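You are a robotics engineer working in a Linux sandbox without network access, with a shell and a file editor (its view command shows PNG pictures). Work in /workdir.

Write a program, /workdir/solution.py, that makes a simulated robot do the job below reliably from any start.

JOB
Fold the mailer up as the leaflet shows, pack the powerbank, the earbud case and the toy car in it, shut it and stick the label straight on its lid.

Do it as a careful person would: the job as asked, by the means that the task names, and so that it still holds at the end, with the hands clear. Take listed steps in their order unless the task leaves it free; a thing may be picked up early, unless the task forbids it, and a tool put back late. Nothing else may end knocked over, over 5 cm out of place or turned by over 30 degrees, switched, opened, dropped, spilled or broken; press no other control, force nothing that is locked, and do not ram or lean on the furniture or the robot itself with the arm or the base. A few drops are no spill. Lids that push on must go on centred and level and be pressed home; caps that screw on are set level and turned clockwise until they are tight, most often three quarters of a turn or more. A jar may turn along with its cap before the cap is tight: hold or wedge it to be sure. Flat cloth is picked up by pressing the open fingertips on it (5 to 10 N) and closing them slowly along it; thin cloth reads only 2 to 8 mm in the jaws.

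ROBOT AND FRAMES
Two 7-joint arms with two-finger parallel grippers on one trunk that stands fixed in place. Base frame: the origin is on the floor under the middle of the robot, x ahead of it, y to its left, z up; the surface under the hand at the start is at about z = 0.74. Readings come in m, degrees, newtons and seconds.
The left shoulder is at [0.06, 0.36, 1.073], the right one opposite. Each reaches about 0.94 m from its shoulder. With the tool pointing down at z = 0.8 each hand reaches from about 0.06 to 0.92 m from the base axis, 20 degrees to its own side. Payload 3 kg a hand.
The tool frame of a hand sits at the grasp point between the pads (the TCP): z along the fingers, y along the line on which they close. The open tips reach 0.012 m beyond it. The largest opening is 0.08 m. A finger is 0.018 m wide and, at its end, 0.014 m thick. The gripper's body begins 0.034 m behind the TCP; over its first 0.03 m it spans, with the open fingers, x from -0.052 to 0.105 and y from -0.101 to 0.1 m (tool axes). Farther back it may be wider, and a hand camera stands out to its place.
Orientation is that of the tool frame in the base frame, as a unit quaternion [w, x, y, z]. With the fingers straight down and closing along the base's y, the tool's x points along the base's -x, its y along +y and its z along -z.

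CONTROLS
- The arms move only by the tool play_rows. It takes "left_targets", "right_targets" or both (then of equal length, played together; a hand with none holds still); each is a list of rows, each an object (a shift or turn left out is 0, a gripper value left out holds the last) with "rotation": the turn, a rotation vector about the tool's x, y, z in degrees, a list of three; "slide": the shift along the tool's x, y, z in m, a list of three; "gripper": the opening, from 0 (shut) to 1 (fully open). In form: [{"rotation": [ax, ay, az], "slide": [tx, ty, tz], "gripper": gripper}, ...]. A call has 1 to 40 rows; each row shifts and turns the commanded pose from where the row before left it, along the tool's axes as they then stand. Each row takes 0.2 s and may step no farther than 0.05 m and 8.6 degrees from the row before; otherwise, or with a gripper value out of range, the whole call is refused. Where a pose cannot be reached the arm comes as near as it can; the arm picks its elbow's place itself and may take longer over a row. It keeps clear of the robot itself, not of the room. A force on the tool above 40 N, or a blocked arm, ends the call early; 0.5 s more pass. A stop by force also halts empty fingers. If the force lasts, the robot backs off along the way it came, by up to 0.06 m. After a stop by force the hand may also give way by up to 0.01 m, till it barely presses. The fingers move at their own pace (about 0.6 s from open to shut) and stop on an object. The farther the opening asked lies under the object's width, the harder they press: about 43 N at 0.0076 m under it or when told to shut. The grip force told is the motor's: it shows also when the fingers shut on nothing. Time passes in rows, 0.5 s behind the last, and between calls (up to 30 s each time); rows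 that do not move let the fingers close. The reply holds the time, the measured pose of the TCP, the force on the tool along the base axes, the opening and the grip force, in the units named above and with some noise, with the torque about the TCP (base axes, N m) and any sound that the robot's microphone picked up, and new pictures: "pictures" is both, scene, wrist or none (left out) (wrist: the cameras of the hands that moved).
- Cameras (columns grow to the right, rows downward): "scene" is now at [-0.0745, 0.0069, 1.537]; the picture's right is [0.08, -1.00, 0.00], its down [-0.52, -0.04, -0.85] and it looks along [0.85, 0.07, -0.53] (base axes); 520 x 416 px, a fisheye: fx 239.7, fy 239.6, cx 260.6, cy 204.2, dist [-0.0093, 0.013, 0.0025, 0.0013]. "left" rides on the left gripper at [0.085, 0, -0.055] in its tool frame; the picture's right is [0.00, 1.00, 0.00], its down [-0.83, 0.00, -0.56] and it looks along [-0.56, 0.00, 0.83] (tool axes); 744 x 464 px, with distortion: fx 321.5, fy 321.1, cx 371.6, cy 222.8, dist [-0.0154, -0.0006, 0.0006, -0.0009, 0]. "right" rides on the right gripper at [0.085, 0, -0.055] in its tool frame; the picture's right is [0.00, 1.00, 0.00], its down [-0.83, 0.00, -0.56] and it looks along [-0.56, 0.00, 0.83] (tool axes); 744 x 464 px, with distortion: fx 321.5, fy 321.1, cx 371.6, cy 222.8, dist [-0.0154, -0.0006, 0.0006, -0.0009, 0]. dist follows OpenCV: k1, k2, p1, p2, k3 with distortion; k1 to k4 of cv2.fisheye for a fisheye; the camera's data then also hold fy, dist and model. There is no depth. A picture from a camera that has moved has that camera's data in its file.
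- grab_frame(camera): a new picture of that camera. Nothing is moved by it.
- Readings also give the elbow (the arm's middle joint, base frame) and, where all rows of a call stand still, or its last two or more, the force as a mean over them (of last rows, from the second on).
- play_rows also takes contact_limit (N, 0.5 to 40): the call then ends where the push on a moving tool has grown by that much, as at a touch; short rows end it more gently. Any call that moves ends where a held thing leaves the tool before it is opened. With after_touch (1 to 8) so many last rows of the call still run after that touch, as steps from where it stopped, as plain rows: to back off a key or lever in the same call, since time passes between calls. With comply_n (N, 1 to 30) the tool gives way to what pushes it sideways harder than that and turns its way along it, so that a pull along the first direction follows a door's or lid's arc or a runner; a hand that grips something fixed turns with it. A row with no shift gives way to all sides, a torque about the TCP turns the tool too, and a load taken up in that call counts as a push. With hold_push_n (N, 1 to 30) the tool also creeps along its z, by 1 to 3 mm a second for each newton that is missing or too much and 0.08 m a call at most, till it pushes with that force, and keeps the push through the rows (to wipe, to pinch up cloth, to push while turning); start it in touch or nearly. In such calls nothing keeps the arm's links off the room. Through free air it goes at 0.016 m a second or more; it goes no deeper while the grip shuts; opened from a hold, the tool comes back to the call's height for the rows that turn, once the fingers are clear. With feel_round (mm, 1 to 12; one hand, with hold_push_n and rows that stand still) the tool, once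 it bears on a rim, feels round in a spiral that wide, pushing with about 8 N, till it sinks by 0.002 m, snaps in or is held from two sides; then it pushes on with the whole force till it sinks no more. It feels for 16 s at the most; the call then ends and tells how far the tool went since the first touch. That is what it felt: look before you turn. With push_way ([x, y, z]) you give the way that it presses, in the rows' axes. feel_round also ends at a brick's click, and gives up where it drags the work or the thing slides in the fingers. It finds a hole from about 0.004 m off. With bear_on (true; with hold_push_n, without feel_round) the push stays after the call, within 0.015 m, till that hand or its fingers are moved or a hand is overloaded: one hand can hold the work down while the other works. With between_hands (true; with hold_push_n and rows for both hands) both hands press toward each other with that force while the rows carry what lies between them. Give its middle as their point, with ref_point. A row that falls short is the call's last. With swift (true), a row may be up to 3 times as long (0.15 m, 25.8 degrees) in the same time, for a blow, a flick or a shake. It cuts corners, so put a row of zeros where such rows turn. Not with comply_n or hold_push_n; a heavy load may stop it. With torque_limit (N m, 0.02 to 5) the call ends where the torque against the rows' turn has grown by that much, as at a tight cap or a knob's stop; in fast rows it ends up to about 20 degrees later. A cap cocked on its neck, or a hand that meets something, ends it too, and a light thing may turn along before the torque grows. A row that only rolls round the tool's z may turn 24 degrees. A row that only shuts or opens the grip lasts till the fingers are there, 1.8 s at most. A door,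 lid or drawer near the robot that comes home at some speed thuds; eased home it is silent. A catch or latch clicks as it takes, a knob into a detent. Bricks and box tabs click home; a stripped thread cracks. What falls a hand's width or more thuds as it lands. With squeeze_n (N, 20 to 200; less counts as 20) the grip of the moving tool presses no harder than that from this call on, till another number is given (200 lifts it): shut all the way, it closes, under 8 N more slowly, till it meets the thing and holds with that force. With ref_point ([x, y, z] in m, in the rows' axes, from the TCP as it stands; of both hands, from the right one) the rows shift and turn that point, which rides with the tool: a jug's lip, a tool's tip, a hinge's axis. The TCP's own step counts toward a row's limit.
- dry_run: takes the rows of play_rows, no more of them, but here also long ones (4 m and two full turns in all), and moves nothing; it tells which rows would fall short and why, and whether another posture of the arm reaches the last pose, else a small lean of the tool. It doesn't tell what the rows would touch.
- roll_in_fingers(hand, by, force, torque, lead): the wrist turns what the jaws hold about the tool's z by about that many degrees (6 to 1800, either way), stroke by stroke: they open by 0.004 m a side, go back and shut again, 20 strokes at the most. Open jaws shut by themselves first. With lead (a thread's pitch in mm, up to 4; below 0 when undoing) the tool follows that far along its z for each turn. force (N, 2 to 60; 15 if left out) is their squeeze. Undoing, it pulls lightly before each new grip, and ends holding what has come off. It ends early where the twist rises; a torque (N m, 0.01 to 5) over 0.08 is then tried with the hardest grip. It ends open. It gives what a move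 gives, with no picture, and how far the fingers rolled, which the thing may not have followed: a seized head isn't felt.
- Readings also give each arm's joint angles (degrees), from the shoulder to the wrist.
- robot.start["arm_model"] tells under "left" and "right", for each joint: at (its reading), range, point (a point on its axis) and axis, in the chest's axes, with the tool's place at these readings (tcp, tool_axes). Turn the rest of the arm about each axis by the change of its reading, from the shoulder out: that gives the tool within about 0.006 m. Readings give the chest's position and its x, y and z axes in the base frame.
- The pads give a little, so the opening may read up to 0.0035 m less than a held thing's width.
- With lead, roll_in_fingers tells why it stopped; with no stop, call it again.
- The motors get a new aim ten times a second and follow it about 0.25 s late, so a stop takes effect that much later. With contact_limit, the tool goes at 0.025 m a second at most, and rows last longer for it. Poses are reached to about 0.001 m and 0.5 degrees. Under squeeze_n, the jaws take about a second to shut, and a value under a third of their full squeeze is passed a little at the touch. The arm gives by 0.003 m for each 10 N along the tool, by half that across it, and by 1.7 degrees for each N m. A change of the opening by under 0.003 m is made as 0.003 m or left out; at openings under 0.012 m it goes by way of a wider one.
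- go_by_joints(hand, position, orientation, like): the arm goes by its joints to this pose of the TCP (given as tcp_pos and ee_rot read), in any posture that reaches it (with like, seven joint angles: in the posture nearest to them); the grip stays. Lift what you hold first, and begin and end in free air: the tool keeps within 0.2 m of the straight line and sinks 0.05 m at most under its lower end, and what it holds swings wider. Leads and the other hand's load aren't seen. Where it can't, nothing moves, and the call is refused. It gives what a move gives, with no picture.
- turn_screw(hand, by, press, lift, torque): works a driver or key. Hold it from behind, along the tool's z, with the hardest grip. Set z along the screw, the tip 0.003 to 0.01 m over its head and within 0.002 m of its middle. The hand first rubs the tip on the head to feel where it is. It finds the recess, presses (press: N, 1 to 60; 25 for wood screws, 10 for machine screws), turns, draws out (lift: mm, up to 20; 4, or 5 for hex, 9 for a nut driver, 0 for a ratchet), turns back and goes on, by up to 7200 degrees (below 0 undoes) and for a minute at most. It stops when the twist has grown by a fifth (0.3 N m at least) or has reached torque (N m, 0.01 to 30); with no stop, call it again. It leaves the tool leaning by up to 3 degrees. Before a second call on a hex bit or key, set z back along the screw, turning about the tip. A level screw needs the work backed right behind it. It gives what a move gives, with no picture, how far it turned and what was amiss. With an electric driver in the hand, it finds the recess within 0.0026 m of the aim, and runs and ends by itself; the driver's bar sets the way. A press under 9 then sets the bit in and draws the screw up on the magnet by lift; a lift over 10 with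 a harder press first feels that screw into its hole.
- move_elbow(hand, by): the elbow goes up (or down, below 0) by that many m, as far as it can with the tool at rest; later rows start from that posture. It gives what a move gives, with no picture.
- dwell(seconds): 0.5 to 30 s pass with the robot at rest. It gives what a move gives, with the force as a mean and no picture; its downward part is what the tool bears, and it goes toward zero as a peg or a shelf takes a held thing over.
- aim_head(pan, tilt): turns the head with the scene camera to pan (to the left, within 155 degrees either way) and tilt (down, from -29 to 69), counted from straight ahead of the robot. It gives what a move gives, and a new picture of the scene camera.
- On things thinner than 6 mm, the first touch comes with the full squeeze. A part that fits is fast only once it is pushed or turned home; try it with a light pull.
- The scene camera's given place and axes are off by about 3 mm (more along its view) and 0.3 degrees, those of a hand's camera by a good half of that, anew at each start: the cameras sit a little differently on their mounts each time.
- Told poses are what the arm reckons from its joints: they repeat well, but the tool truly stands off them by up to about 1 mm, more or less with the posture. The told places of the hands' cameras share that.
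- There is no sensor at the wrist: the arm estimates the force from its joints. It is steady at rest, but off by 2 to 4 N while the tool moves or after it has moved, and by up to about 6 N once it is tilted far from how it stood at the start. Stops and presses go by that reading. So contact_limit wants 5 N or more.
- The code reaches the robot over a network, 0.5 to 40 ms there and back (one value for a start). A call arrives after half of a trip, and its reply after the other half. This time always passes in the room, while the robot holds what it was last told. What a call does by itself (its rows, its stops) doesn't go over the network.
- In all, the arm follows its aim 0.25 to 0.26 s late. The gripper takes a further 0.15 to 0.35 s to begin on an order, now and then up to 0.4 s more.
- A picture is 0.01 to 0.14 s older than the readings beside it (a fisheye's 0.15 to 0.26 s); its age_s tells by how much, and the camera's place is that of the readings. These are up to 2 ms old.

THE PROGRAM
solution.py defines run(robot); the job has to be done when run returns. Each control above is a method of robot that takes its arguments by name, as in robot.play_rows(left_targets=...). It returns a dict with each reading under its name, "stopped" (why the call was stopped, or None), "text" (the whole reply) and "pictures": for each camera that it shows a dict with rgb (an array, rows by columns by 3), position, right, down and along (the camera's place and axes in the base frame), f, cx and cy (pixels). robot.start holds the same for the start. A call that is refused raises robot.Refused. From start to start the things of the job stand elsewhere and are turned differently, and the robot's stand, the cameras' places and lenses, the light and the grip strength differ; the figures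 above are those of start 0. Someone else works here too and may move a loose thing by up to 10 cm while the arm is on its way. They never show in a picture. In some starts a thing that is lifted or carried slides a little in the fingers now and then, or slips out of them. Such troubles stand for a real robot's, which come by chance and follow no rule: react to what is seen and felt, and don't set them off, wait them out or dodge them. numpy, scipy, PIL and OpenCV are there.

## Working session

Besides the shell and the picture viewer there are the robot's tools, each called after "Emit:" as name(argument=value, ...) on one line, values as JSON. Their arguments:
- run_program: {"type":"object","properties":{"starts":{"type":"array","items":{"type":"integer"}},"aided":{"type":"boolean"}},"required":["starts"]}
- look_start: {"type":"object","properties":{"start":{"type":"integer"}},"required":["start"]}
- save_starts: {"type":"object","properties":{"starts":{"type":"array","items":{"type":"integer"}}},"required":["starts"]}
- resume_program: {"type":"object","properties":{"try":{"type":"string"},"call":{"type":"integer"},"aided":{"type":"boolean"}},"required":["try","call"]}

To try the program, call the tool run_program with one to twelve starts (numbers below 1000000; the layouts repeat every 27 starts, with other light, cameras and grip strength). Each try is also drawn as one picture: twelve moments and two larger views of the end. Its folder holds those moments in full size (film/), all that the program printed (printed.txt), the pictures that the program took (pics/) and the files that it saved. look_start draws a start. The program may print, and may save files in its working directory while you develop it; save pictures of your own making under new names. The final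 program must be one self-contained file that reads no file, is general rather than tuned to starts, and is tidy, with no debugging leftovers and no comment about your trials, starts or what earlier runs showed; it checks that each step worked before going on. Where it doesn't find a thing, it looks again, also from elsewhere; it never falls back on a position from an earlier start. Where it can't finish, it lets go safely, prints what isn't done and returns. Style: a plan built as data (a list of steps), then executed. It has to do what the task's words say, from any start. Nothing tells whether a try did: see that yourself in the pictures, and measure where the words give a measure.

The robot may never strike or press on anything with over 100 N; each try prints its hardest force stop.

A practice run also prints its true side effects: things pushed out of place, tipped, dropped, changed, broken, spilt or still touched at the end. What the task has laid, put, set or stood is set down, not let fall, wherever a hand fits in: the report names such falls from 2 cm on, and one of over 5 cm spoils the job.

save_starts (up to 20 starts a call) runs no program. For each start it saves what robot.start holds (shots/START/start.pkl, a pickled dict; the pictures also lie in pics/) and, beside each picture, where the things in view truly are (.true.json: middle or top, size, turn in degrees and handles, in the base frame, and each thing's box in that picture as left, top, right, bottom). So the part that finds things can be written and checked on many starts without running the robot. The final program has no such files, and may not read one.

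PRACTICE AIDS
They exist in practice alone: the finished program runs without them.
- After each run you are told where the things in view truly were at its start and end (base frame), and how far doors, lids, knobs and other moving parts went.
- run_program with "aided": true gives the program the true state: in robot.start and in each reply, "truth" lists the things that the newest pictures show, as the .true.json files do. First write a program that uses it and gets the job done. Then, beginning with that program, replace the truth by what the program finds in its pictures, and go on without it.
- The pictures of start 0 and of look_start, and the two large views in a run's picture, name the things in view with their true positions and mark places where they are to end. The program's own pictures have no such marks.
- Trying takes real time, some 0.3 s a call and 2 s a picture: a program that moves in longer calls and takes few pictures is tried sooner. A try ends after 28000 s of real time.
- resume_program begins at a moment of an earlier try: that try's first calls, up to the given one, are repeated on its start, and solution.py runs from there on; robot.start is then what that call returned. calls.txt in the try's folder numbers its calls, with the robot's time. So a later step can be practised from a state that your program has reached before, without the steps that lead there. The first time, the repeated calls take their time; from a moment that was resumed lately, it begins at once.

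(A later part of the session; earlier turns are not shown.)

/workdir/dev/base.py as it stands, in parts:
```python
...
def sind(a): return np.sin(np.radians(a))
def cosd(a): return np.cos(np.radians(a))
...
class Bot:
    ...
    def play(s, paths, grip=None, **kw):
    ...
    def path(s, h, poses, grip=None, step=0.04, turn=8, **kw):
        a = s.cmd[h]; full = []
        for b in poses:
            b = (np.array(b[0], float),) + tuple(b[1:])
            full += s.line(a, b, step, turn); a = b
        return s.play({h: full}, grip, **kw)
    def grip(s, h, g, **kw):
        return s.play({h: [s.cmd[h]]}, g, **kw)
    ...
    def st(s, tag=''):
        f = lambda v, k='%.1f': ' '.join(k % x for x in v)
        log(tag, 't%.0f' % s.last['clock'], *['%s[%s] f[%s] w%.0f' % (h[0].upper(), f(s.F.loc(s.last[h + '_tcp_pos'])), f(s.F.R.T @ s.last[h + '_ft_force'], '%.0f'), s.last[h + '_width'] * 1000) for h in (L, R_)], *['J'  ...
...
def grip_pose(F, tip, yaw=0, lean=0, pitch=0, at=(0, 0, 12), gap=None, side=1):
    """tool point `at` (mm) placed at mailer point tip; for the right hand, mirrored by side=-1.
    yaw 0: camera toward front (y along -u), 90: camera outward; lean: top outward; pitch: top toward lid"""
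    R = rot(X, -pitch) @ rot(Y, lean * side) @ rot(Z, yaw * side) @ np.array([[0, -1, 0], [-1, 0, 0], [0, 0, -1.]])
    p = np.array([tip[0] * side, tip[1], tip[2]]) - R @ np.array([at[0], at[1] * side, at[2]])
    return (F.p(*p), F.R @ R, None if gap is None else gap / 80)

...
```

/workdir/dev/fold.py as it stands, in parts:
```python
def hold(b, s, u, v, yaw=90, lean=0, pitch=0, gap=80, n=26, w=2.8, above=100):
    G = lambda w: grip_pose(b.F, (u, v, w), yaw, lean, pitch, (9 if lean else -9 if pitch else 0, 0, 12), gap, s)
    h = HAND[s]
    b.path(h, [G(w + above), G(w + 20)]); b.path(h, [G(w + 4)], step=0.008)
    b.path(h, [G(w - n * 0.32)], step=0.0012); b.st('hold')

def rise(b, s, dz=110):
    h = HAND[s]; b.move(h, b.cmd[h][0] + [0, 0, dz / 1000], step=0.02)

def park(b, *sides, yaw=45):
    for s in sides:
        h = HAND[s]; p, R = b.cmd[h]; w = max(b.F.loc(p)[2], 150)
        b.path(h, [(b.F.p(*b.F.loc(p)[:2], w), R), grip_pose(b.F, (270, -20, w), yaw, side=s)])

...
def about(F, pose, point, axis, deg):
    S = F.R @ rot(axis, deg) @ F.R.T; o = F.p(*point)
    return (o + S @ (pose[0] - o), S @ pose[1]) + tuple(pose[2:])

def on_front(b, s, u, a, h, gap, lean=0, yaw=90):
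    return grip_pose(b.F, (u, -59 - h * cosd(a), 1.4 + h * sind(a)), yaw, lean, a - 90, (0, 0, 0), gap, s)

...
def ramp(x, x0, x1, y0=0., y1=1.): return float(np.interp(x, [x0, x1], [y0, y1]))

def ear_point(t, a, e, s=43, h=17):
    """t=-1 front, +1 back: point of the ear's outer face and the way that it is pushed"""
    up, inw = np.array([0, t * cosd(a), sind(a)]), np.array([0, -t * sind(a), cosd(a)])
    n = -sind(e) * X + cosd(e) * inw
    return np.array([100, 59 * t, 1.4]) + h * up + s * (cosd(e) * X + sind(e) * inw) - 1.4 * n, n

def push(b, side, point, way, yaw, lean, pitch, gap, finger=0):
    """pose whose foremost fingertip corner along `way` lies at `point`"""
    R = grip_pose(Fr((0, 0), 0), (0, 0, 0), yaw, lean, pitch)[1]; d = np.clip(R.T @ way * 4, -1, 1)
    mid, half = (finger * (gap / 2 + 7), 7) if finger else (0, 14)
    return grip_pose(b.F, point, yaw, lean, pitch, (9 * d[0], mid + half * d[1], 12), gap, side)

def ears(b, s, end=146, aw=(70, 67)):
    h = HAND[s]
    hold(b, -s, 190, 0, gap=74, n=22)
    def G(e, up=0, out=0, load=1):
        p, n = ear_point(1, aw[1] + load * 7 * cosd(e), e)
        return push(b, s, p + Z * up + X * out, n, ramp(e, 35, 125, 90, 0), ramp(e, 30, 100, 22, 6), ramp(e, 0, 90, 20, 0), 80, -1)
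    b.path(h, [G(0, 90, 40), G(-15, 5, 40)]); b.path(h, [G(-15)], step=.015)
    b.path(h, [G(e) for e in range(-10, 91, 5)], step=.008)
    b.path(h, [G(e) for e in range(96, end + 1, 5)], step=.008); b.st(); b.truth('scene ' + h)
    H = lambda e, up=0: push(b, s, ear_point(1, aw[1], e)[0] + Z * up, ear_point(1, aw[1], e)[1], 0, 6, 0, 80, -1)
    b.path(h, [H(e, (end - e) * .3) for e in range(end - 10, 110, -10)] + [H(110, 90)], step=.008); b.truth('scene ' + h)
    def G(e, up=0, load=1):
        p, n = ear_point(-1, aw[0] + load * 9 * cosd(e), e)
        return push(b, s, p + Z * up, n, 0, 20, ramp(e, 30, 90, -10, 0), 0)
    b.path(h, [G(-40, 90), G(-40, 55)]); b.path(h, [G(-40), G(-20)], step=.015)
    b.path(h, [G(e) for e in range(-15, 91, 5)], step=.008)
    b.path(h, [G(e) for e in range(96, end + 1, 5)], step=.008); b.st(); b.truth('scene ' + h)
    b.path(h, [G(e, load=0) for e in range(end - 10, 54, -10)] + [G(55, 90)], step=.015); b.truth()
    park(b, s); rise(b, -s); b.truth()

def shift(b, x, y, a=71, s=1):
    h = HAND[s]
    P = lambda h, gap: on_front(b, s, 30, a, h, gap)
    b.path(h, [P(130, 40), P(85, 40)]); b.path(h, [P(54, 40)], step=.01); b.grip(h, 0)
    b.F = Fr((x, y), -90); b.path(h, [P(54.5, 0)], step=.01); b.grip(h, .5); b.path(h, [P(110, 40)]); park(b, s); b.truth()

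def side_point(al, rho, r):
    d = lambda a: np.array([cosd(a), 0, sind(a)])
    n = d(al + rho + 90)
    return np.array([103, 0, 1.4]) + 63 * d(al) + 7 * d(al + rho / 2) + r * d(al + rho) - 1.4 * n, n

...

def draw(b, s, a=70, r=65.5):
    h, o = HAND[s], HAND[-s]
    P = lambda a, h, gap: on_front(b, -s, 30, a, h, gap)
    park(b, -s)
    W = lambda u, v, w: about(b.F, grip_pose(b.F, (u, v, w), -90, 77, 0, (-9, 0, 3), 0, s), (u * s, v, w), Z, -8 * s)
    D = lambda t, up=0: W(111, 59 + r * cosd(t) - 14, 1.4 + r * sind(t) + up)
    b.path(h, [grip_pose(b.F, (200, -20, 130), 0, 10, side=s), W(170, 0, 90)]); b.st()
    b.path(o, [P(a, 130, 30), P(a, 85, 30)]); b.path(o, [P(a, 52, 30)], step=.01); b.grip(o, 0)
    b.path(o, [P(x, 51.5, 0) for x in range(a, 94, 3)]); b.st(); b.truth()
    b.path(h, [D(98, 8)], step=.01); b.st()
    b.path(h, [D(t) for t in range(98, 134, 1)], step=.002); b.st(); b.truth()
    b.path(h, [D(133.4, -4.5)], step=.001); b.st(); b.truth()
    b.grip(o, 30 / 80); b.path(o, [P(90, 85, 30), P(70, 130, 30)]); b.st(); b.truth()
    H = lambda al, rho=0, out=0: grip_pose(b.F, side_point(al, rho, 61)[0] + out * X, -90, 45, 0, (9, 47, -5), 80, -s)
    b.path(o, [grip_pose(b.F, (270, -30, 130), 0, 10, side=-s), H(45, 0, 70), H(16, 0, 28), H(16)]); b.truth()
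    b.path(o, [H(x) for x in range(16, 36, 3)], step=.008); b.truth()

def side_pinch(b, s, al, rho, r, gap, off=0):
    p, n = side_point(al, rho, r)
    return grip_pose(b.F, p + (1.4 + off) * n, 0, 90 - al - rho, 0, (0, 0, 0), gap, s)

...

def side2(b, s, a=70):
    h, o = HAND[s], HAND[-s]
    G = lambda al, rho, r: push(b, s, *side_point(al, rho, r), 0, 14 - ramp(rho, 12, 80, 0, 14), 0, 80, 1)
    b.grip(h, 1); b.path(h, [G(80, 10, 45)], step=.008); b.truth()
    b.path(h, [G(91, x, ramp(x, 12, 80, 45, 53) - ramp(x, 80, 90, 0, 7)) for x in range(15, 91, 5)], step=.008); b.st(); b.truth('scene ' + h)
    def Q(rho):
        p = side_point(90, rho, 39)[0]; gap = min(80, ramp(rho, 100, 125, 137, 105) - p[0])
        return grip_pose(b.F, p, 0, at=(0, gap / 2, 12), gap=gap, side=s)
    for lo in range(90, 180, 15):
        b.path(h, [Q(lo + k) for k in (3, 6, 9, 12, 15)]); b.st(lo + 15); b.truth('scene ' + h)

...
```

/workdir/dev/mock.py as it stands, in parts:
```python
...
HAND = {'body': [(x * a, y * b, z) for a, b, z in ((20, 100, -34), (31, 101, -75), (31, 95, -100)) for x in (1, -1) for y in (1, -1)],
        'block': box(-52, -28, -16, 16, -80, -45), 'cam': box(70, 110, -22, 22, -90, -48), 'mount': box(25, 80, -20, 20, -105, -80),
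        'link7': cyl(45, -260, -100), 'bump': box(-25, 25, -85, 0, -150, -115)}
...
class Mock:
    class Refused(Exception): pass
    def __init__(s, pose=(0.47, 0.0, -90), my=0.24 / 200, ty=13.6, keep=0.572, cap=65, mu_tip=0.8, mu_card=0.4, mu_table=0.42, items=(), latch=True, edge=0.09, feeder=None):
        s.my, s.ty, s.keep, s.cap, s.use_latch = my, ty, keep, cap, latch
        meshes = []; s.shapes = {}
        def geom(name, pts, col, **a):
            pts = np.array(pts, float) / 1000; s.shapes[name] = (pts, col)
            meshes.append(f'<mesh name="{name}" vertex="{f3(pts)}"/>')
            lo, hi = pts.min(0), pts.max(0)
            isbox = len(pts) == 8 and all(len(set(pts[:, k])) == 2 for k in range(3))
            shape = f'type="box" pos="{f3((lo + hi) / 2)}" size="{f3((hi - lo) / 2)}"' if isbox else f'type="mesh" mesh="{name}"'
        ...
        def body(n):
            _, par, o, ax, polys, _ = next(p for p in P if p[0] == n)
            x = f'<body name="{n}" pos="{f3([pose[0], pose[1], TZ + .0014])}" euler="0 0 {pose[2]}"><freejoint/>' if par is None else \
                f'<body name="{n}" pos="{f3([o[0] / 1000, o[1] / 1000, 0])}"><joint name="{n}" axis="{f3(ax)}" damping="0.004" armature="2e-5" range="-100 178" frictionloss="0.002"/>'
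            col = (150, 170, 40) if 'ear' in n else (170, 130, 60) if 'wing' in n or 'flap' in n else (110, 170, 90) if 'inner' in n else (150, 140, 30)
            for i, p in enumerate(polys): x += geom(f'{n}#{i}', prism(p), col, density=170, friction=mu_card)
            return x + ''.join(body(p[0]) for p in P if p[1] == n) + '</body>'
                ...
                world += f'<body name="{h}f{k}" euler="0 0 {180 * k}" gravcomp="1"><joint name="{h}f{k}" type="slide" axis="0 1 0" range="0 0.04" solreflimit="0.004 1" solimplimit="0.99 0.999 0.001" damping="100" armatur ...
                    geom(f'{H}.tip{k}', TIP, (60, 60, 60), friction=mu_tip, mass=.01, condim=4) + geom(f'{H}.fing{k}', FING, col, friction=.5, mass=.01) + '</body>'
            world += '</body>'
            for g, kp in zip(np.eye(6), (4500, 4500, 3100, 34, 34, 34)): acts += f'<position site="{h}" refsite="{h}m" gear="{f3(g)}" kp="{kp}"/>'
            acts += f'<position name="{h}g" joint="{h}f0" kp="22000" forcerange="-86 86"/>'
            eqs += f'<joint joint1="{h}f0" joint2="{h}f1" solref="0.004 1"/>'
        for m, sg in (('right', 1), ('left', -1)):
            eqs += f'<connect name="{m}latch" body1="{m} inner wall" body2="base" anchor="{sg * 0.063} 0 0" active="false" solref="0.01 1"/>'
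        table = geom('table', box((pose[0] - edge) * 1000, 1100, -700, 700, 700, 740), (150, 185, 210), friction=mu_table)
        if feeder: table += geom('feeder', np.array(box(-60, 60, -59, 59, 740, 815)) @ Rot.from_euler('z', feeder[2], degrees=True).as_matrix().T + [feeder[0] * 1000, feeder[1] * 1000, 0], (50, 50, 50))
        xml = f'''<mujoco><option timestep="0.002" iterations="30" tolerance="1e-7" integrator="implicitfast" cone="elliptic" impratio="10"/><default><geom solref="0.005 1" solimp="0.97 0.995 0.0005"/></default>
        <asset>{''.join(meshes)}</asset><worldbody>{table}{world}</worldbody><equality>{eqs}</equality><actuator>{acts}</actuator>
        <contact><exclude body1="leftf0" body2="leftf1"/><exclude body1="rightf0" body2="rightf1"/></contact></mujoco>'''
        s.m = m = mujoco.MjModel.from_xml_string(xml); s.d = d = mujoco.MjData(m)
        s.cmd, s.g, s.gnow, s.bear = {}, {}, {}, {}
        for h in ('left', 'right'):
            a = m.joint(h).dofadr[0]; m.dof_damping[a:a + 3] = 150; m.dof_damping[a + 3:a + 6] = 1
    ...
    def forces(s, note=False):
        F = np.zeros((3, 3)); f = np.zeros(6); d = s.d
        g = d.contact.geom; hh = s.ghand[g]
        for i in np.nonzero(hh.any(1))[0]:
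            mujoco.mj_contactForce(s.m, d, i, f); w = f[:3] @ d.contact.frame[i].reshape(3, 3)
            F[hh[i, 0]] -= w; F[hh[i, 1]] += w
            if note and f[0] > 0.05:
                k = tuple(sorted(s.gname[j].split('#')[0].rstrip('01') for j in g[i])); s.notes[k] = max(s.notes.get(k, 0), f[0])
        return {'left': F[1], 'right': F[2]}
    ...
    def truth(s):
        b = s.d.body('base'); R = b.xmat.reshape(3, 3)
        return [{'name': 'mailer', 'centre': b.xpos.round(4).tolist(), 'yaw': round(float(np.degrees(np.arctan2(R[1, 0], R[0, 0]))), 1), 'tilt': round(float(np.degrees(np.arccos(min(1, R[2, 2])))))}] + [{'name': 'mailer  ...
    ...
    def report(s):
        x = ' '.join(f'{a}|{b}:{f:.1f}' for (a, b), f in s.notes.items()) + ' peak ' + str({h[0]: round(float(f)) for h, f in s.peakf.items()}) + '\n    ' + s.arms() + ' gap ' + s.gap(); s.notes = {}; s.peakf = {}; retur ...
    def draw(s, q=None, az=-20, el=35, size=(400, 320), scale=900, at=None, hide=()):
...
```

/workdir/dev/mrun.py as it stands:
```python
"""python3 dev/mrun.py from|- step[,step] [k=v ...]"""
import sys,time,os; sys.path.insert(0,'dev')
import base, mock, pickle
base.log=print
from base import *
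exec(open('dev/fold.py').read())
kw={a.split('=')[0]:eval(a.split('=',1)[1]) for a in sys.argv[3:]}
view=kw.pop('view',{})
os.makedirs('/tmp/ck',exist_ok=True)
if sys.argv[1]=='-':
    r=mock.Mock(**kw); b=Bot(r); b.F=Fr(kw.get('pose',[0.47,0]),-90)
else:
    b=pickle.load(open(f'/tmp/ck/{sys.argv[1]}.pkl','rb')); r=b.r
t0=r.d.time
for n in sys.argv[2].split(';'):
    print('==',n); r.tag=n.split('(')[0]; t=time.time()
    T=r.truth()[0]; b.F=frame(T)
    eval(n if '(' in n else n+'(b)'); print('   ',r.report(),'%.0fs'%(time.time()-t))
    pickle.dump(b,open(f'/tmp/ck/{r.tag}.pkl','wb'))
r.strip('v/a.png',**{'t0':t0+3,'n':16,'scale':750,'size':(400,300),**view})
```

```bash
cd /workdir && python3 - <<'E'
s=open('dev/mock.py').read()
s=s.replace("my=0.24 / 200, ty=13.6, keep=0.572, cap=65, mu_tip=0.8, mu_card=0.4","my=0.22 / 200, ty=17, keep=0.53, cap=200, mu_tip=0.8, mu_card=0.68")
s=s.replace("_, par, o, ax, polys, _ = next","_, par, o, ax, polys, ln = next").replace('frictionloss="0.002"','frictionloss="{ln * 1e-4}" solreffriction="0.004 1" solimpfriction="0.99 0.999 0.001"')
s=s.replace("(150, 185, 210), friction=mu_table)","(150, 185, 210), friction=mu_table, priority=1)")
open('dev/mock.py','w').write(s)
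s=open('dev/fold.py').read()
a=s.index('def side_pinch'); b=s.index('def side2')
s=s[:a]+s[b:]
a=s.index('def draw'); b=s.index('    def Q(rho)')
s=s[:a]+'''def wedge(b, s, u, v, w, gap):
    return about(b.F, grip_pose(b.F, (u, v, w), -90, 77, 0, (-9, 0, 3), gap, s), (u * s, v, w), Z, -8 * s)

def draw(b, s, a=70, r=64.3, gap=16):
    h, o = HAND[s], HAND[-s]
    P = lambda a, h, gap: on_front(b, -s, 30, a, h, gap)
    park(b, -s)
    D = lambda t, up=0: wedge(b, s, 112, 59 + r * cosd(t) - 14 - gap / 2, 1.4 + r * sind(t) + up, gap)
    end = np.degrees(np.arccos((gap / 2 - 45) / r))
    b.path(h, [grip_pose(b.F, (200, -20, 130), 0, 10, side=s), wedge(b, s, 170, 0, 90, gap)]); b.st()
    b.path(o, [P(a, 130, 30), P(a, 85, 30)]); b.path(o, [P(a, 52, 30)], step=.01); b.grip(o, 0)
    b.path(o, [P(x, 51.5, 0) for x in np.linspace(a, end - 40, 5)]); b.st(); b.truth()
    b.path(h, [D(98, 8)], step=.01); b.st()
    b.path(h, [D(t) for t in np.linspace(98, end, 26)], step=.002); b.st(); b.truth()
    b.path(h, [D(end, -2.5)], step=.001); b.st(); b.truth()
    b.grip(o, 30 / 80); b.path(o, [P(82, 85, 30), P(70, 130, 30)]); b.st(); b.truth()
    H = lambda al, rho=0, out=0: grip_pose(b.F, side_point(al, rho, 61)[0] + out * X, -90, 45, 0, (9, 47, -5), 80, -s)
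    b.path(o, [grip_pose(b.F, (270, -30, 130), 0, 10, side=-s), H(45, 0, 70), H(16, 0, 28), H(16)]); b.truth()
    b.path(o, [H(x) for x in range(16, 36, 3)], step=.008); b.truth()
    G = lambda al, rho, r: push(b, -s, *side_point(al, rho, r), ramp(al, 45, 88, -90, 0), ramp(al, 45, 90, 45, 14), 0, 80, 1)
    b.path(o, [G(x, ramp(x, 40, 87, 0, 12), 45) for x in range(39, 91, 3)], step=.008); b.st(); b.truth()
    E = lambda gap: wedge(b, s, 112, 0, np.sqrt(r * r - (45 - gap / 2) ** 2) - 1.6, gap)
    b.play({h: [E(g + k)[:2] + (g / 80,) for g in range(gap - 4, -1, -4) for k in (2, 0)]}); b.st(); b.truth()

def side2(b, s, a=70):
    h, o = HAND[s], HAND[-s]
    G = lambda al, rho, r: push(b, s, *side_point(al, rho, r), 0, 14 - ramp(rho, 12, 80, 0, 14), 0, 80, 1)
    b.path(h, [G(91, x, ramp(x, 12, 80, 45, 53) - ramp(x, 80, 90, 0, 7)) for x in range(15, 91, 5)], step=.008); b.st(); b.truth('scene ' + h)
'''+s[b:]
open('dev/fold.py','w').write(s)
E
python3 dev/mrun.py - "front1;front2;back0;back1;back2;back3;shift(b,.425,.11);ears(b,1);ears(b,-1);side1(b,1)" "pose=(0.426,0.036,-90)" "edge=0.105" "feeder=(.604,-.24,-58)" | grep -B2 '==' | cut -c1-250
python3 dev/mrun.py side1 "draw(b,-1);side2(b,1)" "view=dict(el=30,az=0,scale=900)" | grep -v '^1[0-6]' | cut -c1-200
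```

```text
== front1
--
    L.tip|base:8.3 L.tip|lid:7.4 R.tip|front wall:10.6 peak {'l': 27, 'r': 11}
    {'lim': (17, 'rJ4=157@11.0'), 'arm': (0.024, 'wrist-l7@18.6'), 'err': (0, 'r@9.8')} gap 0 L.body-R.body@18.6 2s
== front2
--
    L.tip|base:2.2 L.tip|lid:7.8 L.tip|tuck flap:11.7 R.tip|front wall:11.5 peak {'l': 28, 'r': 13}
    {'lim': (13, 'rJ4=161@38.6'), 'arm': (0.047, 'wrist-l6@34.2'), 'err': (0, 'r@40.6')} gap 82 L.body-R.body@21.4 2s
== back0
--
    L.tip|back wall:7.5 L.tip|lid:3.6 L.tip|left lid wing:1.7 R.tip|front wall:15.8 peak {'l': 19, 'r': 5}
    {'lim': (8, 'rJ4=166@46.0'), 'arm': (0.04, 'wrist-block@55.2'), 'err': (0, 'r@69.6')} gap 0 L.link7-R.block@56.4 2s
== back1
--
    R.tip|base:2.3 L.fing|tuck flap:4.0 L.body|left lid wing:0.6 L.tip|tuck flap:1.2 peak {'l': 8, 'r': 21}
    {'lim': (22, 'rJ4=152@69.8'), 'arm': (0.083, 'wrist-l7@69.8'), 'err': (0, 'r@98.6')} gap 79 L.cam-R.link7@95.4 2s
== back2
--
    R.tip|base:1.9 L.fing|tuck flap:0.8 R.tip|right inner wall:5.2 L.tip|tuck flap:3.5 L.tip|lid:1.3 peak {'l': 5, 'r': 25}
    {'lim': (10, 'lJ4=164@115.2'), 'arm': (0.153, 'body-body@100.0'), 'err': (0, 'r@99.6')} gap 1000  3s
== back3
    R.tip|right inner wall:4.3 peak {'l': 0, 'r': 22}
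    {'lim': (19, 'rJ4=155@124.8'), 'arm': (0.28, 'cam-l7@119.6'), 'err': (0, 'r@124.8')} gap 1000  1s
== shift(b,.425,.11)
--
    R.tip|front wall:11.8 peak {'l': 0, 'r': 1}
    {'lim': (17, 'rJ4=157@125.6'), 'arm': (0.109, 'body-body@133.6'), 'err': (0, 'r@135.6')} gap 97 L.body-R.body@133.6 1s
== ears(b,1)
--
    L.tip|left inner wall:3.0 R.body|right lid wing:12.2 R.tip|right back ear:1.7 R.fing|right front ear:1.7 R.tip|right front ear:2.3 peak {'l': 23, 'r': 18}
    {'lim': (12, 'lJ4=162@138.2'), 'arm': (0.047, 'wrist-wrist@153.4'), 'err': (0, 'r@175.4')} gap 69 L.block-R.body@153.4 5s
== ears(b,-1)
--
    R.tip|right inner wall:4.2 L.body|left lid wing:12.9 L.tip|left back ear:1.7 L.fing|left front ear:1.7 L.tip|left front ear:2.3 peak {'l': 18, 'r': 34}
    {'lim': (0, 'lJ4=174@196.6'), 'arm': (0.073, 'wrist-wrist@191.8'), 'err': (24, 'l@197.0')} gap 0 L.body-R.link7@193.4 5s
== side1(b,1)
== draw(b,-1)
 t256 L[-170.9 -0.1 99.4] f[0 0 0] w16 R[270.0 -20.0 162.0] f[0 0 0] w80
 t262 L[-170.9 -0.1 99.4] f[0 0 0] w16 R[30.0 -63.5 53.1] f[-0 -0 1] w2
     >  BW=56 FW=85 LBE=67 LFE=71 RBE=67 RFE=71 ROW=2 RWT=16 [[0.4288, 0.11, 0.7414], -90.1, 0]
 t264 L[-112.9 27.9 82.5] f[0 0 0] w16 R[30.0 -63.5 53.0] f[-0 -0 1] w2
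 t270 L[-112.9 0.0 63.9] f[0 1 2] w16 R[30.0 -63.4 52.9] f[0 -0 1] w2
     >  BW=81 FW=85 LBE=66 LFE=71 RBE=67 RFE=71 ROW=2 RWT=16 [[0.4288, 0.11, 0.7414], -90.1, 0]
 t271 L[-113.5 0.0 63.2] f[-1 1 10] w16 R[30.0 -63.3 52.9] f[-0 0 1] w2
     >  BW=82 FW=85 LBE=65 LFE=69 RBE=67 RFE=71 ROW=2 RWT=16 [[0.4288, 0.11, 0.7414], -90.1, 0]
 t273 L[-113.4 0.1 62.7] f[-1 1 8] w16 R[30.0 -103.5 123.6] f[0 0 0] w30
     >  BW=82 FW=86 LBE=64 LFE=68 RBE=67 RFE=71 ROW=2 RWT=16 [[0.4287, 0.11, 0.7416], -90.1, 0]
     >  BW=79 FW=83 LBE=69 LFE=76 RBE=67 RFE=71 RIW=2 RWT=20 [[0.4286, 0.119, 0.7414], -90.0, 0]
     >  BW=79 FW=84 LBE=69 LFE=76 RBE=67 RFE=71 RIW=8 ROW=8 RWT=33 [[0.4286, 0.1191, 0.7414], -90.0, 0]
 t285 L[-113.6 0.2 63.2] f[-2 2 10] w16 R[149.6 0.0 114.2] f[0 0 0] w80
     >  BW=80 FW=84 LBE=67 LFE=76 RBE=67 RFE=71 ROW=2 RWT=17 [[0.4286, 0.119, 0.7414], -90.0, 0]
 t287 L[-114.6 -0.0 57.7] f[-4 1 17] w-0 R[149.6 0.0 114.2] f[0 0 0] w80
     >  BW=86 FW=90 LBE=66 LFE=73 RBE=67 RFE=71 RWT=17 [[0.4282, 0.1189, 0.7417], -89.9, 0]
    R.tip|front wall:11.9 L.tip|left back ear:3.7 L.tip|left front ear:6.7 L.fing|left front ear:11.1 R.tip|right inner wall:11.5 L.fing|left back ear:9.6 peak {'l': 18, 'r': 12}
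    {'lim': (4, 'lJ4=170@251.2'), 'arm': (0.107, 'body-block@263.2'), 'err': (0, 'r@287.2')} gap 100 L.body-R.block@263.2 3s
== side2(b,1)
 t291 L[-105.3 1.0 57.2] f[-3 2 15] w-0 R[97.4 0.0 81.8] f[0 0 0] w80
     >  BW=88 FW=92 LBE=65 LFE=74 RBE=67 RFE=71 ROW=1 RWT=17 [[0.4281, 0.1187, 0.7417], -89.9, 0]
     >  BW=88 FW=92 LBE=64 LFE=74 RBE=67 RFE=71 RWT=17 [[0.4281, 0.1187, 0.7418], -89.9, 0]
     >  BW=88 FW=92 LBE=64 LFE=74 RBE=67 RFE=71 RWT=17 [[0.4281, 0.1186, 0.7417], -89.9, 0]
     >  BW=88 FW=92 LBE=63 LFE=74 RBE=67 RFE=70 RWT=16 [[0.428, 0.1186, 0.7414], -89.9, 0]
     >  BW=88 FW=92 LBE=62 LFE=74 RBE=67 RFE=70 RWT=16 [[0.428, 0.1185, 0.7414], -90.0, 0]
  ! ['stopped in row 3 (right hand): force over 40 N']
     >  BW=88 FW=92 LBE=62 LFE=74 RBE=67 RFE=70 RWT=16 [[0.4279, 0.1185, 0.7414], -90.0, 0]
  ! ['stopped in row 1 (right hand): force over 40 N']
180 t299 L[-105.1 1.2 56.9] f[-3 2 14] w-0 R[93.8 3.0 55.5] f[-0 0 1] w18
     >  BW=88 FW=92 LBE=62 LFE=74 RBE=67 RFE=71 RWT=16 [[0.4279, 0.1185, 0.7414], -90.0, 0]
    L.fing|left front ear:11.5 L.fing|left back ear:9.3 R.tip|right front ear:37.3 L.tip|left front ear:0.6 peak {'l': 17, 'r': 42}
    {'lim': (28, 'lJ4=146@287.6'), 'arm': (0.106, 'cam-body@294.8'), 'err': (0, 'r@298.8')} gap 100 L.body-R.body@290.8 1s
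```

```bash
cd /workdir && python3 - <<'E'
s=open('dev/mock.py').read()
s=s.replace("s.notes[k] = max(s.notes.get(k, 0), f[0])","o = s.notes.get(k, (0, d.time)); s.notes[k] = (max(o[0], f[0]), o[1], d.time)")
s=s.replace("f'{a}|{b}:{f:.1f}' for","f'{a}|{b}:{f[0]:.1f}@{f[1]:.1f}-{f[2]:.1f}' for")
open('dev/mock.py','w').write(s)
E
python3 dev/mrun.py shift "ears(b,1)" "view=dict(el=35,az=50,scale=1200,at=(90,40,60),t0=146,t1=162,hide=('L.','link7','bump','feeder'))" | cut -c1-250
```

```text
== ears(b,1)
hold t143 L[-190.0 0.0 14.5] f[-0 0 21] w74 R[269.8 -19.4 162.0] f[0 0 0] w40
 t154 L[-190.1 -0.0 14.5] f[-1 -0 21] w74 R[26.8 36.0 44.8] f[1 -1 1] w80
     >  BW=57 FW=65 LIW=1 LWT=-1 RBE=144 [[0.4245, 0.1107, 0.7414], -90.1, 0]
     >  BW=55 FW=64 LIW=1 LWT=-1 RBE=74 [[0.4248, 0.1106, 0.7414], -90.0, 0]
 t168 L[-190.2 0.0 14.5] f[-1 0 21] w74 R[82.7 -35.3 34.9] f[1 1 1] w-0
     >  BW=56 FW=67 LIW=1 LWT=-1 RBE=71 RFE=150 [[0.427, 0.111, 0.7414], -89.4, 0]
     >  BW=56 FW=66 LIW=1 LWT=-1 RBE=71 RFE=77 [[0.4269, 0.111, 0.7414], -89.4, 0]
     >  BW=56 FW=65 RBE=70 RFE=76 [[0.4269, 0.111, 0.7414], -89.4, 0]
    L.tip|left inner wall:3.0@140.9-174.1 R.body|right lid wing:12.2@145.6-146.5 R.tip|right back ear:1.7@145.8-155.9 R.fing|right front ear:1.7@160.4-164.1 R.tip|right front ear:2.3@162.4-169.7 peak {'l': 23, 'r': 18}
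    {'lim': (12, 'lJ4=162@138.2'), 'arm': (0.047, 'wrist-wrist@153.4'), 'err': (0, 'r@175.4')} gap 69 L.block-R.body@153.4 5s
```

View /workdir/v/a.png

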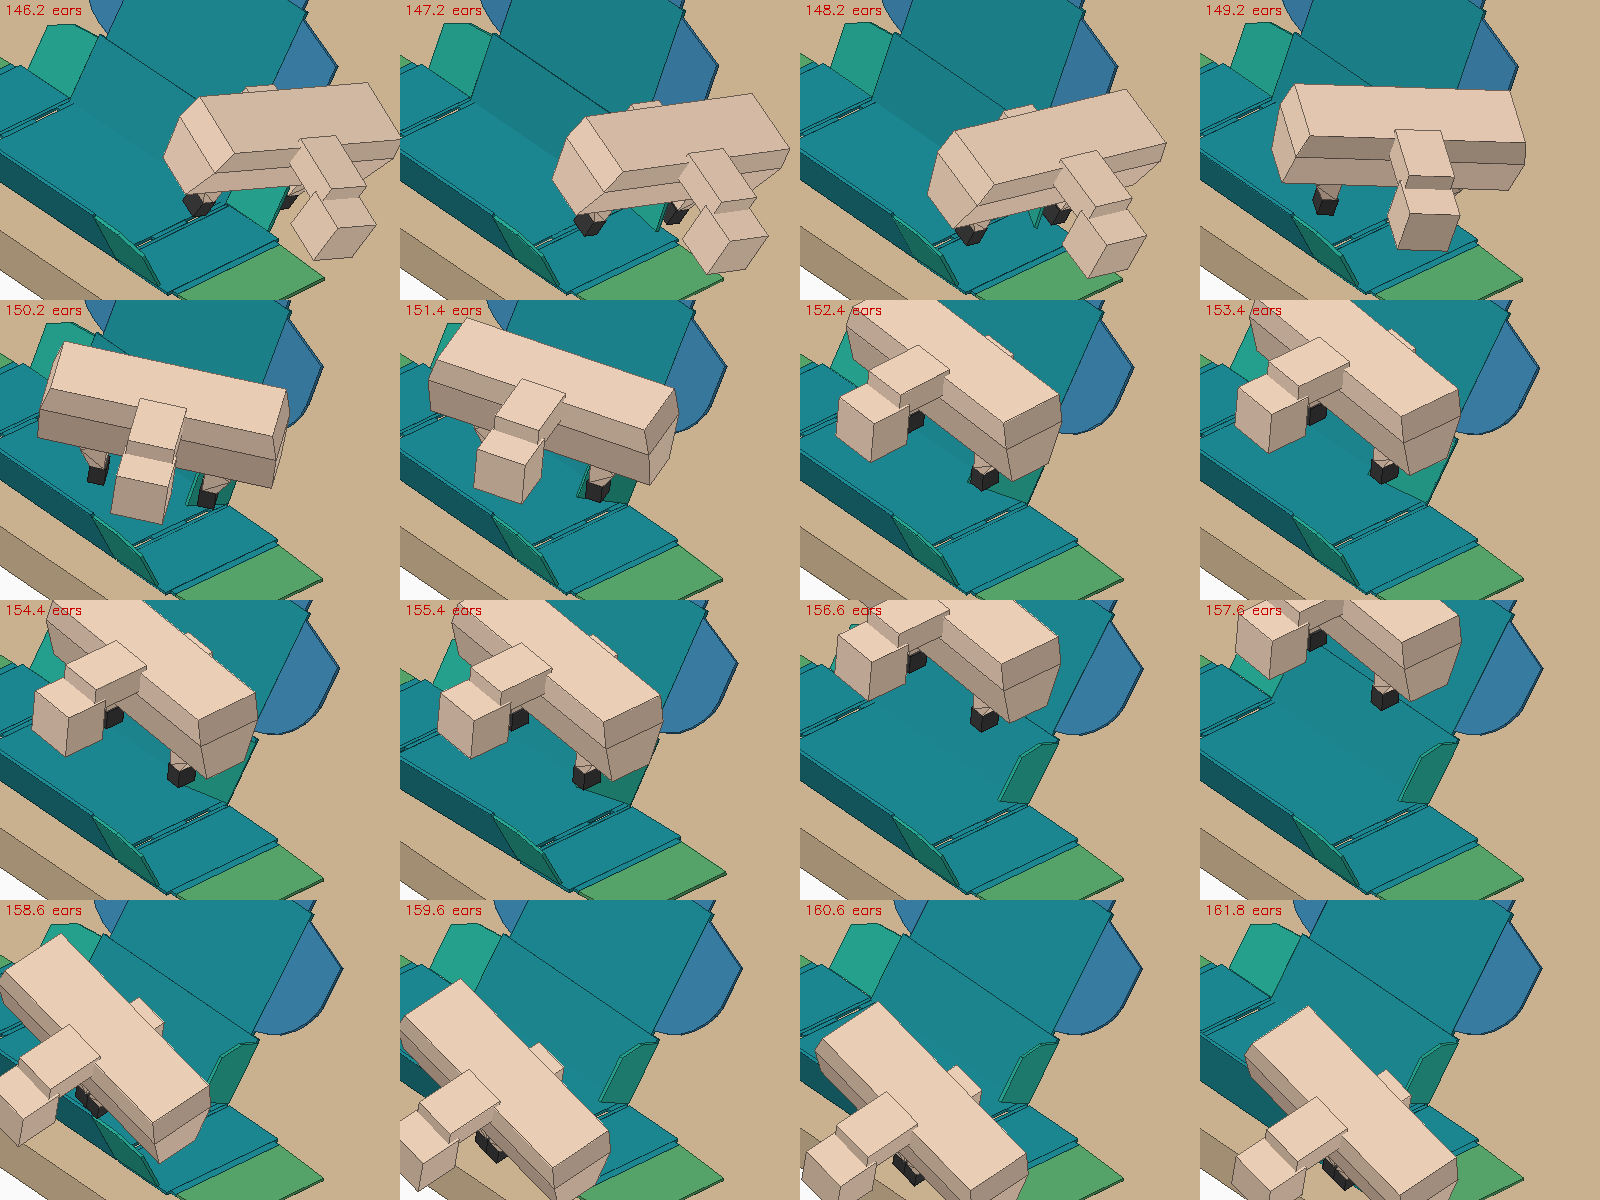

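```bash
cd /workdir && python3 - <<'E'
s=open('dev/fold.py').read()
a=s.index('def ears'); b=s.index('def shift')
s=s[:a]+'''def ears(b, s, end=176, aw=(70, 64)):
    h = HAND[s]
    hold(b, -s, 200, 0, gap=74, n=22, lean=8)
    def G(e, up=0, out=0, load=1):
        p, n = ear_point(1, aw[1] + load * 7 * cosd(e), e, ramp(e, 0, 60, 48, 43))
        return push(b, s, p + Z * up + X * out, n, ramp(e, 35, 125, 90, 0), ramp(e, 30, 100, 25, 6), ramp(e, 0, 90, 20, 0), 80, -1)
    b.path(h, [G(0, 90, 40), G(-20, 5, 40)]); b.path(h, [G(-20, 0, 4)], step=.015)
    b.path(h, [G(e) for e in range(-10, 91, 5)], step=.008)
    b.path(h, [G(e) for e in range(96, end + 1, 5)], step=.008); b.st(); b.truth('scene ' + h)
    H = lambda e, up=0: push(b, s, ear_point(1, aw[1], e)[0] + Z * up, ear_point(1, aw[1], e)[1], 0, 6, 0, 80, -1)
    b.path(h, [H(e) for e in range(end - 10, 70, -10)] + [H(70, 90)], step=.015); b.truth('scene ' + h)
    def G(e, up=0, load=1):
        p, n = ear_point(-1, aw[0] + load * 9 * cosd(e), e)
        return push(b, s, p + Z * up, n, 0, 20, ramp(e, 30, 90, -10, 0), 0)
    b.path(h, [G(-40, 90), G(-40, 55)]); b.path(h, [G(-40), G(-20)], step=.015)
    b.path(h, [G(e) for e in range(-15, 91, 5)], step=.008)
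    b.path(h, [G(e) for e in range(96, end + 1, 5)], step=.008); b.st(); b.truth('scene ' + h)
    b.path(h, [G(e, load=0) for e in range(end - 10, 60, -10)] + [G(65, 90)], step=.015); b.truth()
    park(b, s); rise(b, -s); b.truth()

'''+s[b:]
open('dev/fold.py','w').write(s)
E
python3 dev/mrun.py shift "ears(b,1,aw=(65,57))" "view=dict(el=35,az=50,scale=1200,at=(90,40,60),t0=146,hide=('L.','link7','bump','feeder'))" | cut -c1-350; sed -n 60,72p runs/025_start25/calls.txt | cut -c1-150
```

```text
== ears(b,1,aw=(65,57))
hold t143 L[-192.9 0.0 15.5] f[1 0 20] w74 R[269.8 -19.4 162.0] f[0 0 0] w40
 t155 L[-193.2 0.0 15.5] f[-0 -0 19] w74 R[11.9 57.4 34.4] f[0 -1 1] w80
     >  BW=54 FW=65 RBE=176 [[0.426, 0.1106, 0.7414], -89.8, 0]
     >  BW=54 FW=64 RBE=92 [[0.426, 0.1106, 0.7414], -89.7, 0]
 t171 L[-193.3 -0.0 15.5] f[-1 -0 21] w74 R[54.9 -55.6 32.1] f[1 1 2] w-0
     >  BW=56 FW=54 RBE=89 RFE=179 [[0.4269, 0.1114, 0.7414], -89.5, 0]
     >  BW=56 FW=61 RBE=88 RFE=94 [[0.4268, 0.1114, 0.7414], -89.5, 0]
     >  BW=56 FW=62 RBE=88 RFE=93 [[0.4268, 0.1113, 0.7414], -89.5, 0]
    L.tip|left inner wall:5.6@140.9-177.1 R.fing|right back ear:0.4@146.7-146.8 R.tip|right back ear:1.8@146.9-156.6 R.fing|right front ear:1.8@162.3-165.6 R.tip|right front ear:2.9@165.5-172.5 peak {'l': 22, 'r': 9}
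    {'lim': (12, 'lJ4=162@178.6'), 'arm': (0.022, 'wrist-wrist@155.0'), 'err': (0, 'r@178.6')} gap 68 L.block-R.body@155.0 6s
60 116.3 s grab_frame
61 118.5 s play_rows
62 118.5 s grab_frame
63 118.5 s grab_frame
64 122.5 s play_rows
65 122.5 s grab_frame
66 122.5 s grab_frame
67 122.5 s grab_frame
68 123.7 s play_rows
69 126.8 s play_rows
70 128.3 s play_rows
71 128.3 s grab_frame
72 131.9 s play_rows
```

```bash
cd /workdir && sed -i 's/ramp(e, 0, 90, 20, 0), 80, -1)/ramp(e, 0, 90, 20, 0), 44, -1)/; s/, 0, 6, 0, 80, -1)/, 0, 6, 0, 44, -1)/' dev/fold.py && python3 dev/mrun.py shift "ears(b,1,aw=(65,57));ears(b,-1,aw=(65,57));side1(b,1,a=62);draw(b,-1,a=65);side2(b,1);side3(b,1)" | grep -B3 '==' | cut -c1-350; dev/mk "shift(b,.44,.11);ears(b,1,172,(70,66));shift(b,.44,.03,67);ears(b,-1,172,(68,63));shift(b,.44,.11,67);side1(b,1,67)"
```

```text
== ears(b,1,aw=(65,57))
--
     >  BW=56 FW=62 RBE=88 RFE=93 [[0.4268, 0.1113, 0.7414], -89.5, 0]
    L.tip|left inner wall:5.6@140.9-176.9 R.fing|right back ear:0.5@146.8-146.8 R.tip|right back ear:1.8@146.9-156.4 R.fing|right front ear:1.8@162.1-165.4 R.tip|right front ear:2.9@165.3-172.2 peak {'l': 22, 'r': 5}
    {'lim': (12, 'lJ4=162@178.2'), 'arm': (0.035, 'wrist-wrist@154.6'), 'err': (0, 'r@178.2')} gap 100 L.body-R.body@152.2 6s
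== ears(b,-1,aw=(65,57))
--
     >  BW=56 FW=62 LBE=88 LFE=93 RBE=85 RFE=87 [[0.4287, 0.1098, 0.7414], -90.1, 0]
    R.tip|right inner wall:5.9@182.6-218.0 L.fing|left back ear:0.5@187.8-187.9 L.tip|left back ear:1.8@188.0-197.5 L.fing|left front ear:1.8@203.5-206.4 L.tip|left front ear:4.9@206.4-213.5 peak {'l': 6, 'r': 22}
    {'lim': (0, 'lJ4=174@200.6'), 'arm': (0.054, 'wrist-wrist@195.8'), 'err': (16, 'l@200.6')} gap 100 L.body-R.body@193.0 6s
== side1(b,1,a=62)
--
     >  BW=57 FW=64 LBE=85 LFE=88 RBE=86 RFE=88 ROW=38 [[0.4284, 0.1102, 0.7414], -90.1, 0]
    L.tip|front wall:13.4@229.2-250.0 R.tip|right inner wall:2.1@234.3-246.8 peak {'l': 5, 'r': 3}
    {'lim': (0, 'lJ3=164@231.4'), 'arm': (0.018, 'wrist-wrist@242.6'), 'err': (37, 'l@226.2')} gap 60 L.link7-R.body@242.6 4s
== draw(b,-1,a=65)
--
     >  BW=86 FW=89 LBE=68 LFE=73 LOW=2 RBE=89 RFE=90 RIW=7 ROW=86 RWT=7 [[0.4256, 0.1145, 0.7443], -91.0, 2]
    R.tip|right inner wall:1.4@251.6-294.0 R.tip|front wall:13.6@266.2-277.7 L.tip|left back ear:16.3@270.5-293.7 L.tip|left front ear:14.3@275.7-294.0 L.fing|left back ear:10.2@293.2-294.0 peak {'l': 22, 'r': 2}
    {'lim': (10, 'lJ4=164@257.2'), 'arm': (-0.065, 'upper-l7@279.6'), 'err': (0, 'r@294.0')} gap 100 L.body-R.block@269.6 3s
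== side2(b,1)
--
     >  BW=89 FW=92 LBE=62 LFE=69 RBE=90 RFE=90 RIW=67 ROW=89 RWT=104 [[0.4249, 0.1135, 0.7414], -91.2, 0]
    L.tip|left front ear:9.6@294.1-306.9 L.fing|left back ear:9.8@294.1-306.9 R.tip|right inner wall:18.8@294.1-306.9 L.fing|left front ear:9.2@295.1-306.9 R.tip|right outer wall:11.2@301.0-306.9 peak {'l': 17, 'r': 16}
    {'lim': (24, 'lJ2=-75@305.0'), 'arm': (0.019, 'upper-wrist@297.0'), 'err': (0, 'r@306.6')} gap 100 L.body-R.body@299.0 2s
== side3(b,1)
```

Emit:
resume_program(try="025_start25", call=70, aided=true)

```text
start 25: the program ran to its end; ended at 283 s after 94 calls; force stops 0; side effects: none; picture: runs/031_start25/film.png
truly, at the start (base frame, m): mailer middle [0.426, 0.036, 0.741], turned -91.0 degrees; powerbank middle [0.518, 0.45, 0.75], turned 143.0 degrees; mailer inside top [0.43, 0.036, 0.743], turned -91.0 degrees; earbud case middle [0.543, 0.284, 0.751], turned 46.0 degrees; toy car middle [0.377, 0.463, 0.752], turned 3.0 degrees; label middle [0.57, -0.261, 0.815], turned -58.0 degrees; mailer lid middle [0.605, 0.033, 0.741], turned to -0.0 degrees (shut 90.0, open 0.0); mailer back wall middle [0.516, 0.035, 0.741], turned to -0.0 degrees (shut 90.0, open 0.0); mailer right lid wing middle [0.604, -0.082, 0.741], turned to 0.0 degrees (shut 90.0, open 0.0); mailer right back ear middle [0.513, -0.092, 0.741], turned to 0.0 degrees (shut 90.0, open 0.0); mailer tuck flap middle [0.691, 0.032, 0.741], turned to -0.0 degrees (shut 90.0, open 0.0); mailer left lid wing middle [0.608, 0.148, 0.741], turned to 0.0 degrees (shut 90.0, open 0.0); mailer left back ear middle [0.517, 0.161, 0.741], turned to 0.0 degrees (shut 90.0, open 0.0); mailer right outer wall middle [0.424, -0.099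, 0.741], turned to -0.0 degrees (shut 90.0, open 0.0); mailer right wall top middle [0.423, -0.134, 0.741], turned to 0.0 degrees (shut 90.0, open 0.0); label feeder middle [0.604, -0.24, 0.777], turned -58.0 degrees
truly, at the end (base frame, m): mailer middle [0.44, 0.111, 0.741], turned -90.0 degrees; mailer inside top [0.444, 0.111, 0.743], turned -90.0 degrees; toy car middle [0.377, 0.463, 0.752], turned 3.0 degrees; mailer front wall middle [0.368, 0.11, 0.77], turned to 66.6 degrees (shut 90.0, open 0.0); mailer right inner wall middle [0.44, -0.094, 0.743], turned to 0.0 degrees (shut 90.0, open 0.0); mailer right wall top middle [0.44, -0.059, 0.742], turned to -0.0 degrees (shut 90.0, open 0.0); mailer left front ear middle [0.392, 0.211, 0.78], turned to 89.4 degrees (shut 90.0, open 0.0); mailer right outer wall middle [0.44, -0.024, 0.742], turned to 0.6 degrees (shut 90.0, open 0.0); mailer right front ear middle [0.393, 0.01, 0.78], turned to 89.0 degrees (shut 90.0, open 0.0); mailer right back ear middle [0.494, 0.009, 0.781], turned to 86.8 degrees (shut 90.0, open 0.0); mailer left outer wall middle [0.439, 0.246, 0.742], turned to 0.6 degrees (shut 90.0, open 0.0); mailer back wall middle [0.516, 0.111, 0.768], turned to 56.0 degrees (shut 90.0, open 0.0); mailer left wall top middle [0.439, 0.28, 0.742], turned to -0.1 degrees (shut 90.0, open 0.0); mailer right lid wing middle [0.567, -0.004, 0.842], turned to -0.2 degrees (shut 90.0, open 0.0); mailer left inner wall middle [0.439, 0.315, 0.743], turned to 0.2 degrees (shut 90.0, open 0.0); mailer lid middle [0.567, 0.111, 0.841], turned to -0.6 degrees (shut 90.0, open 0.0)
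truly, parts that move: mailer lid turns from 90 (shut) to 0 (open) degrees: -0 at the start, -0.6 to 1.1 on the way, -0.6 at the end; mailer back wall turns from 90 (shut) to 0 (open) degrees: -0 at the start, -0 to 67.3 on the way, 56 at the end; mailer right lid wing turns from 90 (shut) to 0 (open) degrees: 0 at the start, -0.2 to 0 on the way, -0.2 at the end; mailer right back ear turns from 90 (shut) to 0 (open) degrees: 0 at the start, -1.4 to 170.9 on the way, 86.8 at the end; mailer tuck flap turns from 90 (shut) to 0 (open) degrees: -0 at the start, -0 to 0.8 on the way, 0.8 at the end; mailer left lid wing turns from 90 (shut) to 0 (open) degrees: 0 at the start, 0 to 0.3 on the way, 0.3 at the end; mailer left back ear turns from 90 (shut) to 0 (open) degrees: 0 at the start, -1.3 to 171.3 on the way, 87.1 at the end; mailer right outer wall turns from 90 (shut) to 0 (open) degrees: -0 at the start, -0 to 0.7 on the way, 0.6 at the end
```

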